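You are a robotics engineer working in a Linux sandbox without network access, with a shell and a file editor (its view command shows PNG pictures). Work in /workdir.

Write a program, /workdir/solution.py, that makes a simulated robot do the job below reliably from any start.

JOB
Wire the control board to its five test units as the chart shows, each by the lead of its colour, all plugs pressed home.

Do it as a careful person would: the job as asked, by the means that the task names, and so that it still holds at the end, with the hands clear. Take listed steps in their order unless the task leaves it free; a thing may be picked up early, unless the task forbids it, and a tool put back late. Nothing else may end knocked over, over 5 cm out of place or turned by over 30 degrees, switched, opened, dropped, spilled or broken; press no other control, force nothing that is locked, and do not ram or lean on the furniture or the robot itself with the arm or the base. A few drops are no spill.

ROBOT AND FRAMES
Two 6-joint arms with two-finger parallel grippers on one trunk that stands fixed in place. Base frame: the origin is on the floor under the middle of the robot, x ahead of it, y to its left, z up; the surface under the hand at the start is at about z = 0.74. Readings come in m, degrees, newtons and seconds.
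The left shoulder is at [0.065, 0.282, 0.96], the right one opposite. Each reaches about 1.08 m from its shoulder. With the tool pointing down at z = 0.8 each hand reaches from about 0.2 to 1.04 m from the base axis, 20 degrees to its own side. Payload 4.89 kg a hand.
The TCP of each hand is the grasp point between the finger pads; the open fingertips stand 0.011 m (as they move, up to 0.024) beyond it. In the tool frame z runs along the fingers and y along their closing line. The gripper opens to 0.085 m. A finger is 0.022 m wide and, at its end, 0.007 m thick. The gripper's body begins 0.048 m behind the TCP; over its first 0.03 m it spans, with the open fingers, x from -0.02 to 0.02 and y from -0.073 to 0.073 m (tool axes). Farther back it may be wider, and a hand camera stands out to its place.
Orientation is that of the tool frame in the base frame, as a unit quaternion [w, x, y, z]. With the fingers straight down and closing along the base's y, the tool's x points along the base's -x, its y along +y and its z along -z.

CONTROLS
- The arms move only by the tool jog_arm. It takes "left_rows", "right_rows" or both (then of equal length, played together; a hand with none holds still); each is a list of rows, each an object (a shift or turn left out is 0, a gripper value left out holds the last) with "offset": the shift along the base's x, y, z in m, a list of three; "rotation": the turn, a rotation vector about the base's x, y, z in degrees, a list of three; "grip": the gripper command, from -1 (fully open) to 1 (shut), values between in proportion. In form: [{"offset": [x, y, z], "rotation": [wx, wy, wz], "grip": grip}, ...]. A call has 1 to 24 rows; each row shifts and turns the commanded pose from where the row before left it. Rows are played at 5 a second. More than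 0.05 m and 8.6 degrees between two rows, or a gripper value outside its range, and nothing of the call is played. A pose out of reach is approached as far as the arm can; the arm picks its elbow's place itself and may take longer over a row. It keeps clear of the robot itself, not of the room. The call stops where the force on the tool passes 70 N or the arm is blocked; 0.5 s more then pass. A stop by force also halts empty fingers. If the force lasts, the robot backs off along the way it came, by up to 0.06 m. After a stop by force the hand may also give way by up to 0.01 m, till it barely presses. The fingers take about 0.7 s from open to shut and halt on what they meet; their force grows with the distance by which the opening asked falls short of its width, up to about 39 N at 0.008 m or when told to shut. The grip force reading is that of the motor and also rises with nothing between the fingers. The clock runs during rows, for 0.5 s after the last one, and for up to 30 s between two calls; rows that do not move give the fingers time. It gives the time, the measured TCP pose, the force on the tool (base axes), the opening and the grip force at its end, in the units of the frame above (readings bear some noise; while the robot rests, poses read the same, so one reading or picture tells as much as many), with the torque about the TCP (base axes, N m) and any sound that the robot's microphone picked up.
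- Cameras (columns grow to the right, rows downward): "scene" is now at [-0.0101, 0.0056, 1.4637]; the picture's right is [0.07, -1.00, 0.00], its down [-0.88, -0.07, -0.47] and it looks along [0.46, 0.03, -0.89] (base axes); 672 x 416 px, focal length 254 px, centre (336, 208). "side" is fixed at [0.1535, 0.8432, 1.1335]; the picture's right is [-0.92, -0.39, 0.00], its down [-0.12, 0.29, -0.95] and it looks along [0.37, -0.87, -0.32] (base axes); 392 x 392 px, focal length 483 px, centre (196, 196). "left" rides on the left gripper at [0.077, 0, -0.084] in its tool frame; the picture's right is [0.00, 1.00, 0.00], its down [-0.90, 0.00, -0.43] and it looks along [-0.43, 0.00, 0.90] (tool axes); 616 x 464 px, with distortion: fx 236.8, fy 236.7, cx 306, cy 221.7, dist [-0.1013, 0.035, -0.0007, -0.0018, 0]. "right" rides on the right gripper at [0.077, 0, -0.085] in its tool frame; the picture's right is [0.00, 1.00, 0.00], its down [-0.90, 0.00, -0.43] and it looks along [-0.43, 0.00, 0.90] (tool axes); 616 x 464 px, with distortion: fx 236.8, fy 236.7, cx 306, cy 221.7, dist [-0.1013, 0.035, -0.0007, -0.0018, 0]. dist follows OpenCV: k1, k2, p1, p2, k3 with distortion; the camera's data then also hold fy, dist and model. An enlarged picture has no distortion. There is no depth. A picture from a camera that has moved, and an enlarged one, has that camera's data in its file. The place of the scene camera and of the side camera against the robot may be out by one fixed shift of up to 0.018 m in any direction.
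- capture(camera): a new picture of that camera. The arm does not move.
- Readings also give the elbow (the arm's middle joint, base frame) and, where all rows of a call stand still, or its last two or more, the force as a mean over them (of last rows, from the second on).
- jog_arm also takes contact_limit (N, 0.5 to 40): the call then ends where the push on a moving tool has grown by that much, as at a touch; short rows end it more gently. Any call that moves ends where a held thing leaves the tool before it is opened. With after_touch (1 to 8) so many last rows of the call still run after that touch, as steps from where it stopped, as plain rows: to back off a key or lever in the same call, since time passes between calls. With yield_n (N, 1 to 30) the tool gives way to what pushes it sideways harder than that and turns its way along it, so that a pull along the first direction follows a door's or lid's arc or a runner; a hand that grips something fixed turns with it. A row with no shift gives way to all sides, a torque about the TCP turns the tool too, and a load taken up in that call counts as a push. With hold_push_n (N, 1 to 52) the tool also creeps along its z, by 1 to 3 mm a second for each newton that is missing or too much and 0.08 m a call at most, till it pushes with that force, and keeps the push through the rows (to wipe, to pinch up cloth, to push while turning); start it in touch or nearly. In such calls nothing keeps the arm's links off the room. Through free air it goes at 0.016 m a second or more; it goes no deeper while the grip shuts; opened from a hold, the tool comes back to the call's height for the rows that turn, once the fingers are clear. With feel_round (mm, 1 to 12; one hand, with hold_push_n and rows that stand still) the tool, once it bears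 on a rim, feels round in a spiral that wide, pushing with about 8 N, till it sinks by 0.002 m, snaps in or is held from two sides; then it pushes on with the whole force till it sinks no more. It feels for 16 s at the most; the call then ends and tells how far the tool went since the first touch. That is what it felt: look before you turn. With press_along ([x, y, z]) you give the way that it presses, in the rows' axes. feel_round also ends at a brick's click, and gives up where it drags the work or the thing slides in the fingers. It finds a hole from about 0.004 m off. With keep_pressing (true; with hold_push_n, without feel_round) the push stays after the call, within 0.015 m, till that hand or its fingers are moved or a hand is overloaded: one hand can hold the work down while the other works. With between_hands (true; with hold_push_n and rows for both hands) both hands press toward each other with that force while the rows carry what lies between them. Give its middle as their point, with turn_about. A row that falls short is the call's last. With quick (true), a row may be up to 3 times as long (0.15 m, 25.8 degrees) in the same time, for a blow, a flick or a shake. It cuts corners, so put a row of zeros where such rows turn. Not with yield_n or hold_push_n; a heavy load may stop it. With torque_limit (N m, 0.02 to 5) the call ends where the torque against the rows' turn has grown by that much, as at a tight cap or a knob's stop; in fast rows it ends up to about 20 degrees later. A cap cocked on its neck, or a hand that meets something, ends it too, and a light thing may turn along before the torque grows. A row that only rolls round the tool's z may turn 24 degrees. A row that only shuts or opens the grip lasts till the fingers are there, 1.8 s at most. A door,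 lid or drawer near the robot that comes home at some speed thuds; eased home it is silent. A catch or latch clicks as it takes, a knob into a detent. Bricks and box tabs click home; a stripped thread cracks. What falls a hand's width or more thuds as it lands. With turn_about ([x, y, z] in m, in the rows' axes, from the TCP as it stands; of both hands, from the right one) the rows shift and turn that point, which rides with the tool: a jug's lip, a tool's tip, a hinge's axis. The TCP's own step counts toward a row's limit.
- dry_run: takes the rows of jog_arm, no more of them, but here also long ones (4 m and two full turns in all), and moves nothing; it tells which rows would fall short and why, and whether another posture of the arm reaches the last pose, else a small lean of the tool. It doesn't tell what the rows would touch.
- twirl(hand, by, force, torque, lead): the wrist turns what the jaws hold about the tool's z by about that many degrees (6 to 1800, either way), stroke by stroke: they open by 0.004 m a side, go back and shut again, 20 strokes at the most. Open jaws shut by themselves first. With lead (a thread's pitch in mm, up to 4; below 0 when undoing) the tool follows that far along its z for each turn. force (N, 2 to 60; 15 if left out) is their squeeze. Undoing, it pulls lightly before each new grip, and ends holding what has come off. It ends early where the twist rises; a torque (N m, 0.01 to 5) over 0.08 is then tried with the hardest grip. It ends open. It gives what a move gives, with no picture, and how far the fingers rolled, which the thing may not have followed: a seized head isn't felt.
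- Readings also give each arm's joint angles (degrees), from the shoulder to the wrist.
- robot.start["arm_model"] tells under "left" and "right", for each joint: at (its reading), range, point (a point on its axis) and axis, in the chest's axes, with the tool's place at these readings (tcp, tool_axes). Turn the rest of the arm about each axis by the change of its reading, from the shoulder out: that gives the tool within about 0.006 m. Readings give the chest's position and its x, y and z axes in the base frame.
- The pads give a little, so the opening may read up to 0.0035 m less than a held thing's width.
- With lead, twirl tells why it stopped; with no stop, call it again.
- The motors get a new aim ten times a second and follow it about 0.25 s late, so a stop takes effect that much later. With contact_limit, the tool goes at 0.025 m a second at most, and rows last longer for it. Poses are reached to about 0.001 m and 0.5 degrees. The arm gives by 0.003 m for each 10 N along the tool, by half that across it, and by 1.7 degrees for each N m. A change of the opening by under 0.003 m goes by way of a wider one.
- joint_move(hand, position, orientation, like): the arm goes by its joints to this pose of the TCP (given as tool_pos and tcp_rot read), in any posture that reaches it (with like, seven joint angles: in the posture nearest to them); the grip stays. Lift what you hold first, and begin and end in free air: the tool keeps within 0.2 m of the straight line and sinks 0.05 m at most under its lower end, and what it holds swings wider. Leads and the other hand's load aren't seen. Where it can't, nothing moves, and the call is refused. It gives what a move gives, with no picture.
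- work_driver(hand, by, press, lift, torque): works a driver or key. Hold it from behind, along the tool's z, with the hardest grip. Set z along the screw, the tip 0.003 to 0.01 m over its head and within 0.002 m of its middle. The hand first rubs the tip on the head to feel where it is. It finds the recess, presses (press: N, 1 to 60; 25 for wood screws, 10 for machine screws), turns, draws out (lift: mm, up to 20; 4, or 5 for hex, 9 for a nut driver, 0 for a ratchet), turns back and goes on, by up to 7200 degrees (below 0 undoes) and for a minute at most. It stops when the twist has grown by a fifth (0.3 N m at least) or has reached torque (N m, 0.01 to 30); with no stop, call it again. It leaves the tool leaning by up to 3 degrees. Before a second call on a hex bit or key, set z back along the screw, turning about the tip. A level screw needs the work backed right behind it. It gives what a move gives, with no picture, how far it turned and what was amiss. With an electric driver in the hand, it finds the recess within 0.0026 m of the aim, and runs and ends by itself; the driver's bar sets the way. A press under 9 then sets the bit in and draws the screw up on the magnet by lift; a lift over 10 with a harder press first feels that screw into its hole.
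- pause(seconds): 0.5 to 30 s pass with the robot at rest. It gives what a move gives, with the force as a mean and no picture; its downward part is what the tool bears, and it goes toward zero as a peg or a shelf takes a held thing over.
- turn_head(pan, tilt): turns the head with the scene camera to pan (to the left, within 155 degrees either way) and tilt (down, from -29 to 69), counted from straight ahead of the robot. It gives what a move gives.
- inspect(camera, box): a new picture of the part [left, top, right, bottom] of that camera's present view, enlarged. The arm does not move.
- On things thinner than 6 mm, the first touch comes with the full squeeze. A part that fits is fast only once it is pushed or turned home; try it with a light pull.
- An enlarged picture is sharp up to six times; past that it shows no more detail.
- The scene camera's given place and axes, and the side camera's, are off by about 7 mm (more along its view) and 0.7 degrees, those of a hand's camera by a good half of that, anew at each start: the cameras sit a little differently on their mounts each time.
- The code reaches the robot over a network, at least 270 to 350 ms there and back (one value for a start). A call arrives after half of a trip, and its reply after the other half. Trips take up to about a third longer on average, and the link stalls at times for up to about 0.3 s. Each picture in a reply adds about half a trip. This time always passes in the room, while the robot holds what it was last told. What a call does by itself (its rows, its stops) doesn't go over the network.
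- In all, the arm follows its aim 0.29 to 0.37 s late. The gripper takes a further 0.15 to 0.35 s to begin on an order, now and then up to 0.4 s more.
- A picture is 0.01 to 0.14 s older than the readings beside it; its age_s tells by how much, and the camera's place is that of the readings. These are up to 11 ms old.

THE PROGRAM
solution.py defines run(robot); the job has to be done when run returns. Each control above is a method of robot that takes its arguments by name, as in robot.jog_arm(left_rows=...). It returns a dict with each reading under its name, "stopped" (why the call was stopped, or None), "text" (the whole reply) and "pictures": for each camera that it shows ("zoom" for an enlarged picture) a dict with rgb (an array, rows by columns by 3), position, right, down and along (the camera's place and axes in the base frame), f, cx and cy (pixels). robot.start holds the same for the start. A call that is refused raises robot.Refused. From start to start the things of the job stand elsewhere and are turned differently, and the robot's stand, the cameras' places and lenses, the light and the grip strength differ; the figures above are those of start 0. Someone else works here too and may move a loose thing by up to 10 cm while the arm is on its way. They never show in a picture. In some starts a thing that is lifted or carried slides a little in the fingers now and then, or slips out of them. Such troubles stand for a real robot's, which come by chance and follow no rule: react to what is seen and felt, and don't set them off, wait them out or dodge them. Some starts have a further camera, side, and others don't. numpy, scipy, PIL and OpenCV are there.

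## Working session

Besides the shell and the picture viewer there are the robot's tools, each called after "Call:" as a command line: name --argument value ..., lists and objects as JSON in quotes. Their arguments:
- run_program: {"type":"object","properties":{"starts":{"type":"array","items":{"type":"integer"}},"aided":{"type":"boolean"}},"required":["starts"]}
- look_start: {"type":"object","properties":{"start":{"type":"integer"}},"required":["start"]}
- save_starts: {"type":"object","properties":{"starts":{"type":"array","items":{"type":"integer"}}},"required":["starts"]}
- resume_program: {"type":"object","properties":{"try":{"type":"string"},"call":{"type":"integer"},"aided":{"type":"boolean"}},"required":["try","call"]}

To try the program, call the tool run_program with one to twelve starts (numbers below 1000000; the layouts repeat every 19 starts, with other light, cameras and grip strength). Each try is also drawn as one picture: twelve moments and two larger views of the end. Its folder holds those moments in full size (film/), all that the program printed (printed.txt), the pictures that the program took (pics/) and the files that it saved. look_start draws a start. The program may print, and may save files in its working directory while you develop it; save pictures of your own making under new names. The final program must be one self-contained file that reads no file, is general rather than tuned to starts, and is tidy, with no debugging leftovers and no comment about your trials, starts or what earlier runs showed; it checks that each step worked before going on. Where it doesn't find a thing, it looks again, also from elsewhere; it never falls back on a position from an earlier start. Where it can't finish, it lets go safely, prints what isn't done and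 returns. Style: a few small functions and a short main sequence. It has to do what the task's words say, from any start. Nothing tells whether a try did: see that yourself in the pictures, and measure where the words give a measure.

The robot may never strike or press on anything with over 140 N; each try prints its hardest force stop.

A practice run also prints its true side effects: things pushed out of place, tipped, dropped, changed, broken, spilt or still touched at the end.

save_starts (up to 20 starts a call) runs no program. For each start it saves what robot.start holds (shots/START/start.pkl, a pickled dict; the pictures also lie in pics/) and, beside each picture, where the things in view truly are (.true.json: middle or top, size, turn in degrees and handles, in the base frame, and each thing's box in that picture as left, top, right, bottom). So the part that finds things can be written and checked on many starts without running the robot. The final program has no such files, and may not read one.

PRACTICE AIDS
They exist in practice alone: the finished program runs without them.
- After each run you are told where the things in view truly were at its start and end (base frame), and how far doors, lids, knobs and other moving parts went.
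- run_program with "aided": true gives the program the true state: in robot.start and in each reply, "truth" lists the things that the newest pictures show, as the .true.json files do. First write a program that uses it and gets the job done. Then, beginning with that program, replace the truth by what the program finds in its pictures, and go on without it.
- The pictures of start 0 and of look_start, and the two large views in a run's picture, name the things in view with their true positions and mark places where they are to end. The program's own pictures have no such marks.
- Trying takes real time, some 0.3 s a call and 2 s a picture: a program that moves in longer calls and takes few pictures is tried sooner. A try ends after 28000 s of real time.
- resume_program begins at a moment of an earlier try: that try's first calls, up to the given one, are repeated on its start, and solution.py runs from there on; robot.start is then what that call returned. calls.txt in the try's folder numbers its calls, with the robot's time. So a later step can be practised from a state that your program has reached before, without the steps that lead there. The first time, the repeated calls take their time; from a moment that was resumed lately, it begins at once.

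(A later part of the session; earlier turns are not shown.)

View /workdir/v/s.png

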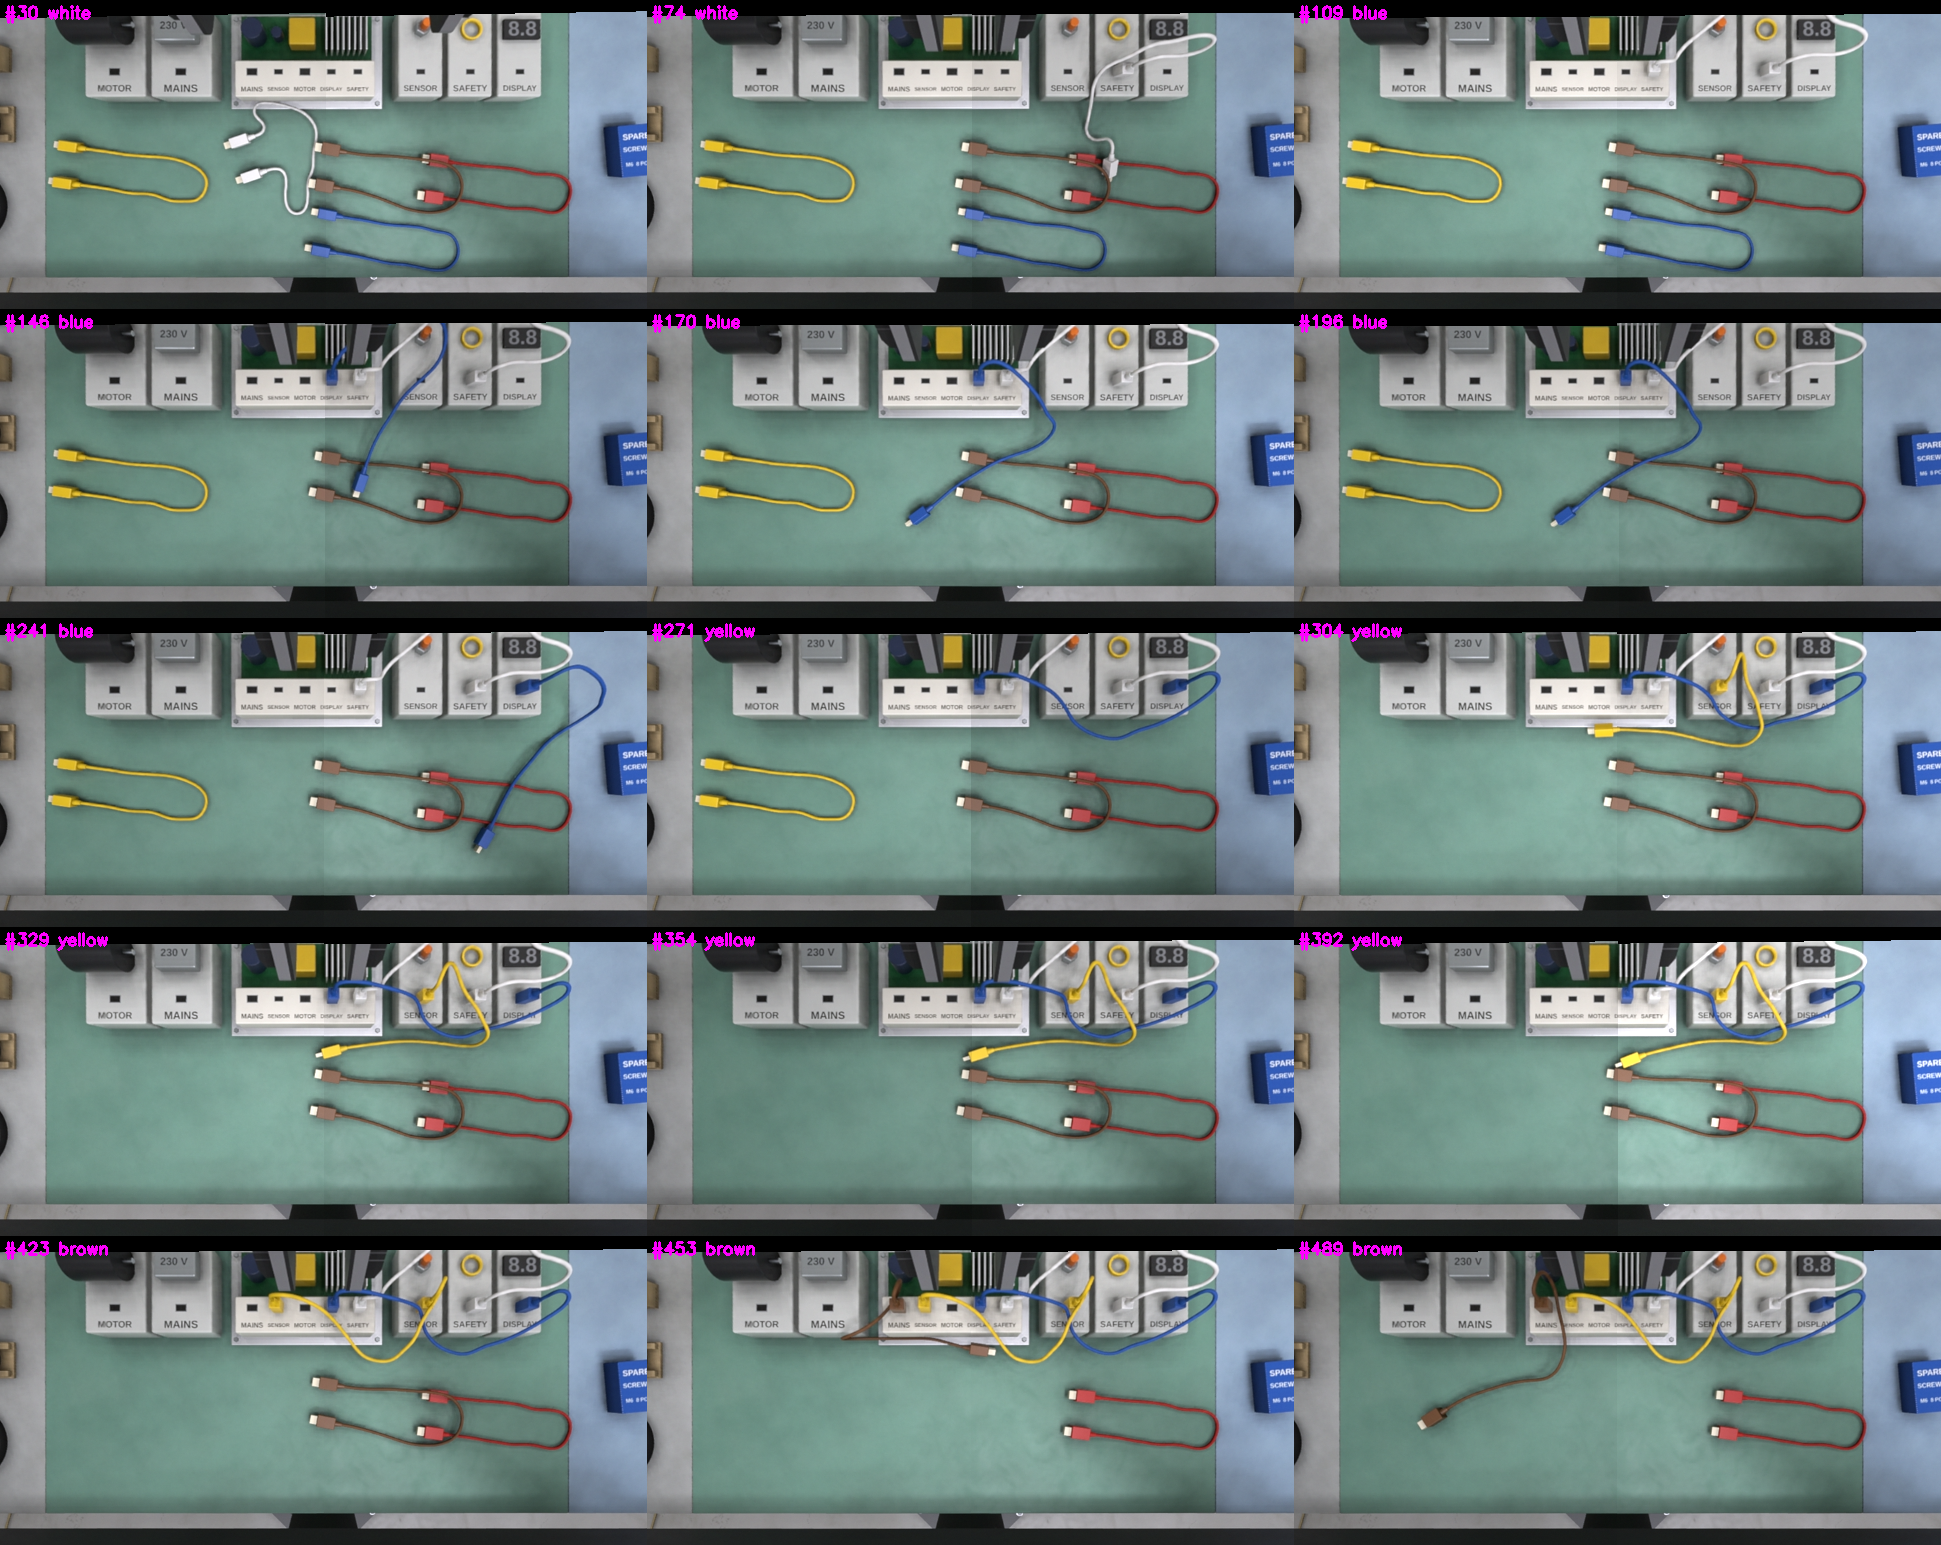

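```bash
cd /workdir; grep -h " dry " runs/012_start13/detail.txt | sed 's/^ *#[0-9]* //' | cut -c1-200 | sort | uniq -c | sort -rn | head -8; echo; awk '/#59[0-9] |#60[0-9] |#61[0-9] |#62[0-9] |#63[0-5] /' runs/012_start12/detail.txt | grep -v " pic " | cut -c1-220 | sed -n '3,8p;20,32p'; echo; awk '/#11[0-9] |#12[0-9] |#13[0-9] /' runs/012_start12/detail.txt | grep -v " pic " | cut -c1-200 | head -14
```

```text
      4 dry left hand would fall short: row 3, 4 (row 3: the arm would meet the robot's body; short by 0.011 m and 6.0 degrees; another posture of the arm reaches the last pose)
      3 dry left hand would fall short: row 3, 4, 5, 6 (row 3: the arm would meet the robot's body; short by 0.025 m and 16.0 degrees; no clear posture reaches the last pose from here; it does with the tool t
      3 dry left hand would fall short: row 3, 4, 5, 6 (row 3: the arm would meet the robot's body; short by 0.013 m and 8.0 degrees; another posture of the arm reaches the last pose)
      2 dry left hand would fall short: row 3, 4, 5, 6 (row 3: the arm would meet the robot's body; short by 0.024 m and 15.0 degrees; no clear posture reaches the last pose from here; it does with the tool t
      2 dry left hand would fall short: row 3, 4, 5, 6 (row 3: the arm would meet the robot's body; short by 0.022 m and 14.0 degrees; no clear posture reaches the last pose from here; it does with the tool t
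      2 dry left hand would fall short: row 3, 4, 5, 6 (row 3: the arm would meet the robot's body; short by 0.014 m and 8.0 degrees; another posture of the arm reaches the last pose)
      1 dry left hand would fall short: row 5, 6, 7 (row 5: the arm would meet the robot's body; short by 0.061 m and 0.0 degrees; no clear posture reaches the last pose from here; it does with the tool turne
      1 dry left hand would fall short: row 5 (row 5: the arm would meet the robot's body; short by 0.017 m and 0.0 degrees; another posture of the arm reaches the last pose)

  #595 t=1099.5 jog_arm 16 {} [0.3691, 0.1699, 0.8112] [-70.1 -34.5  10. ] F [-0.9, -0.9, -1.0] gap 0.0277 
  #597 t=1103.2 jog_arm 2 {'contact_limit': 7} [0.3714, 0.1699, 0.7805] [-70.3 -34.6  10.1] F [0.0, 0.2, -0.7] gap 0.0277 
  #598 t=1104.6 jog_arm 2 {'contact_limit': 7} [0.3703, 0.1696, 0.7818] [-70.6 -34.7   9.5] F [-0.4, -0.8, 0.2] gap 0.0277 
  #599 t=1105.9 jog_arm 2 {'contact_limit': 7} [0.3702, 0.1708, 0.7819] [-70.6 -34.7   9.5] F [0.2, 0.4, 0.0] gap 0.0277 
  #600 t=1107.6 jog_arm 2 {'contact_limit': 7} [0.3695, 0.1709, 0.7706] [-70.3 -34.5  10. ] F [-0.2, -0.5, 0.2] gap 0.0277 
  #601 t=1108.9 jog_arm 2 {'contact_limit': 7} [0.3696, 0.1708, 0.7687] [-69.8 -34.5  10. ] F [0.4, -0.4, -0.4] gap 0.0277 
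  #616 t=1133.9 jog_arm 6 {} [0.3812, 0.1852, 0.9577] [ -0.2 -10.   -0.1] F [0.0, -1.1, 0.6] gap 0.04 
  #618 dry left hand would fall short: row 3, 4, 5, 6 (row 3: the arm would meet the robot's body; short by 0.011 m and 6.0 degrees; another posture of the arm reaches the last pose)
  #621 t=1140.2 jog_arm 2 {} [0.3811, 0.1851, 0.9576] [ -0.1 -10.   -0. ] F [0.1, -1.0, -0.3] gap 0.028 
  #622 t=1143.8 jog_arm 13 {} [0.272, 0.1069, 0.808] [-27.  -52.1  13.3] F [-0.6, -0.1, -0.5] gap 0.028 
  #624 t=1147.5 jog_arm 2 {'contact_limit': 7} [0.2695, 0.1055, 0.7773] [-27.8 -52.5  12.9] F [0.9, -0.9, 0.1] gap 0.028 
  #625 t=1148.9 jog_arm 2 {'contact_limit': 7} [0.2696, 0.1053, 0.7784] [-27.6 -52.1  13.3] F [0.0, 0.2, 0.3] gap 0.028 
  #626 t=1150.6 jog_arm 2 {'contact_limit': 7} [0.2703, 0.1056, 0.7666] [-27.6 -52.1  13.3] F [0.7, 0.5, 0.0] gap 0.028 
  #627 t=1152.4 jog_arm 2 {} [0.2703, 0.1056, 0.7671] [-27.1 -52.2  13.4] F [-0.5, 0.4, 2.2] gap 0.0166 
  #628 t=1154.2 jog_arm 4 {} [0.271, 0.1046, 0.8591] [-27.  -52.1  13.3] F [-0.4, 0.2, -0.7] gap 0.0166 
  #629 dry left hand would fall short: row 5 (row 5: the arm would meet the robot's body; short by 0.03 m and 0.0 degrees; another posture of the arm reaches the last pose)
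  #630 t=1155.9 jog_arm 2 {} [0.2707, 0.1046, 0.8852] [-27.  -52.1  13.3] F [0.4, 0.1, -0.7] gap 0.0166 
  #631 t=1158.1 jog_arm 6 {} [0.2689, 0.1002, 0.8123] [-30.  -50.    0.1] F [-0.1, -0.9, 0.5] gap 0.0166 
  #632 t=1161.1 jog_arm 3 {'contact_limit': 5} [0.267, 0.1015, 0.7681] [-30.  -50.1   0.2] F [-0.8, -0.5, 1.0] gap 0.0166 stopped in row 3 (left hand): the force on the tool changed by as much as was asked; the commanded

  #111 t=199.5 jog_arm 4 {} [0.3913, 0.0607, 0.9595] [ -0.1 -10.1  -0.1] F [0.7, 0.0, 0.1] gap 0.022 
  #113 t=202.2 jog_arm 6 {} [0.311, -0.0772, 0.9577] [ 0.4 -9.9  0.3] F [-0.4, -0.2, -1.0] gap 0.022 
  #116 dry left hand would fall short: row 4, 5, 6 (row 4: the arm would meet the other arm; short by 0.061 m and 0.0 degrees; no clear posture reaches the last pose from here; it does with the tool t
  #118 dry left hand would fall short: row 4, 5, 6 (row 4: the arm would meet the other arm; short by 0.112 m and 0.0 degrees; no clear posture reaches the last pose from here; it does with the tool t
  #119 dry left hand would fall short: row 4, 5, 6 (row 4: the arm would meet the other arm; short by 0.02 m and 0.0 degrees; another posture of the arm reaches the last pose)
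  #122 t=209.2 jog_arm 2 {} [0.3112, -0.0772, 0.9575] [  0.4 -10.    0.1] F [0.4, 0.1, 0.1] gap 0.0242 
  #123 t=214.0 jog_arm 19 {} [0.27, -0.0205, 0.8051] [-100.3  -46.9   -0.5] F [0.8, -0.8, 0.2] gap 0.0242 
  #125 t=217.5 jog_arm 2 {'contact_limit': 7} [0.2678, -0.0241, 0.7763] [-99.8 -47.    0.3] F [0.3, 0.1, 0.2] gap 0.0242 
  #126 t=218.9 jog_arm 2 {'contact_limit': 7} [0.269, -0.0229, 0.7763] [-99.8 -47.    0.3] F [-0.4, 0.1, -0.4] gap 0.0242 
  #127 t=220.6 jog_arm 2 {'contact_limit': 7} [0.27, -0.0224, 0.7646] [-99.6 -47.   -0.3] F [0.2, -0.6, 0.8] gap 0.0242 
  #128 t=221.9 jog_arm 2 {'contact_limit': 7} [0.2691, -0.0228, 0.7642] [-99.7 -47.1   0.1] F [-1.2, 1.2, 5.3] gap 0.0242 
  #129 t=223.9 jog_arm 2 {} [0.2686, -0.0233, 0.7644] [-99.8 -47.3   0. ] F [0.9, -0.4, 3.2] gap 0.0131 
  #130 t=225.6 jog_arm 4 {} [0.2683, -0.0235, 0.8581] [-99.9 -47.2  -0.1] F [0.2, 0.2, -0.7] gap 0.0131 
  #131 t=231.5 jog_arm 24 {} [0.2747, -0.1678, 0.9269] [ -0.1 -14.8  -0. ] F [0.3, -0.1, 0.0] gap 0.0131 
```

```bash
cd /workdir; ls runs | head -20; f=$(ls runs/*/map.txt | tail -1); grep -E "^left (ins|pick)" $f; grep -E "^right (ins)" $f
```

```text
002_start0
003_start0
004_start0
005_start0
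006_start0
007_start1
007_start10
007_start11
007_start12
007_start2
007_start3
007_start4
007_start5
007_start6
007_start7
007_start8
007_start9
008_start1
008_start2
008_start3
left ins 0.45 -0.31 ... ... ... ... ... .xx 
left ins 0.45 -0.21 ... ... ... ... ... ..x 
left ins 0.45 -0.11 ... ... ... ... ... ... 
left ins 0.45   0.0 ... ... ... ... ... ... 
left ins 0.45  0.12 ... ... ... ... ... ... 
left ins 0.45  0.22 ... ... ..B ... ... ... 
left ins 0.45   0.3 ... ... ..B ..B ... ... 
left ins 0.5 -0.31 ... ... ... ... ... xxx 
left ins 0.5 -0.21 ... ... ... ... ... ..x 
left ins 0.5 -0.11 ... ... ... ... ... ... 
left ins 0.5   0.0 ... ... ... ... ... ... 
left ins 0.5  0.12 ... ... ... ... ... ... 
left ins 0.5  0.22 ... ... ... ... ... ... 
left ins 0.5   0.3 ... ... ... ... ... ... 
left pick 0.22  -0.3 OOO OOO xxB xx. ... ... BBB 
left pick 0.22  -0.2 BOO OOO BBB ... ... ... BBB 
left pick 0.22 -0.05 BB. OOB BBB ... ... ... BBB 
left pick 0.22   0.1 BB. BBB BBB ... ... ... BBB 
left pick 0.22  0.25 BBB BBB BBB ... ... ..B BBB 
left pick 0.22  0.38 BBB BBB BBB ... ... ..B BBB 
left pick 0.3  -0.3 OOO OOO xx. xx. ... ... ... 
left pick 0.3  -0.2 OO. OO. ... ... ... ... ... 
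left pick 0.3 -0.05 B.. OO. ... ... ... ... ... 
left pick 0.3   0.1 B.. ... ... ... ... ... BB. 
left pick 0.3  0.25 BBB ... ... ... ... ... BBB 
left pick 0.3  0.38 BBB BBB ... ... ... ... ..B 
left pick 0.38  -0.3 OO. ... xx. xx. x.. ... ... 
left pick 0.38  -0.2 O.. O.. x.. x.. ... ... ... 
left pick 0.38 -0.05 B.. ... ... ... ... ... ... 
left pick 0.38   0.1 B.. ... ... ... ... ... ... 
left pick 0.38  0.25 BBB B.. ... ... ... ... ... 
left pick 0.38  0.38 BBx BBB ... ... ... ... ... 
right ins 0.45 -0.31 ... ... ... .BB ..B ... 
right ins 0.45 -0.21 ... ... ... ... ..B ... 
right ins 0.45 -0.11 ... ... ... ... ... ... 
right ins 0.45   0.0 ... ... ... ... ... ... 
right ins 0.45  0.12 xxx ... ... ... ... ... 
right ins 0.45  0.22 xxx ..x ... ... ... ... 
right ins 0.45   0.3 xxx .xx ... ... ... ... 
right ins 0.5 -0.31 ... ... ... ... ... ... 
right ins 0.5 -0.21 ... ... ... ... ... ... 
right ins 0.5 -0.11 ... ... ... ... ... ... 
right ins 0.5   0.0 ... ... ... ... ... ... 
right ins 0.5  0.12 ..x ... ... ... ... ... 
right ins 0.5  0.22 xxx ..x ... ... ... ... 
right ins 0.5   0.3 xxx xxx ... ... ... ... 
```

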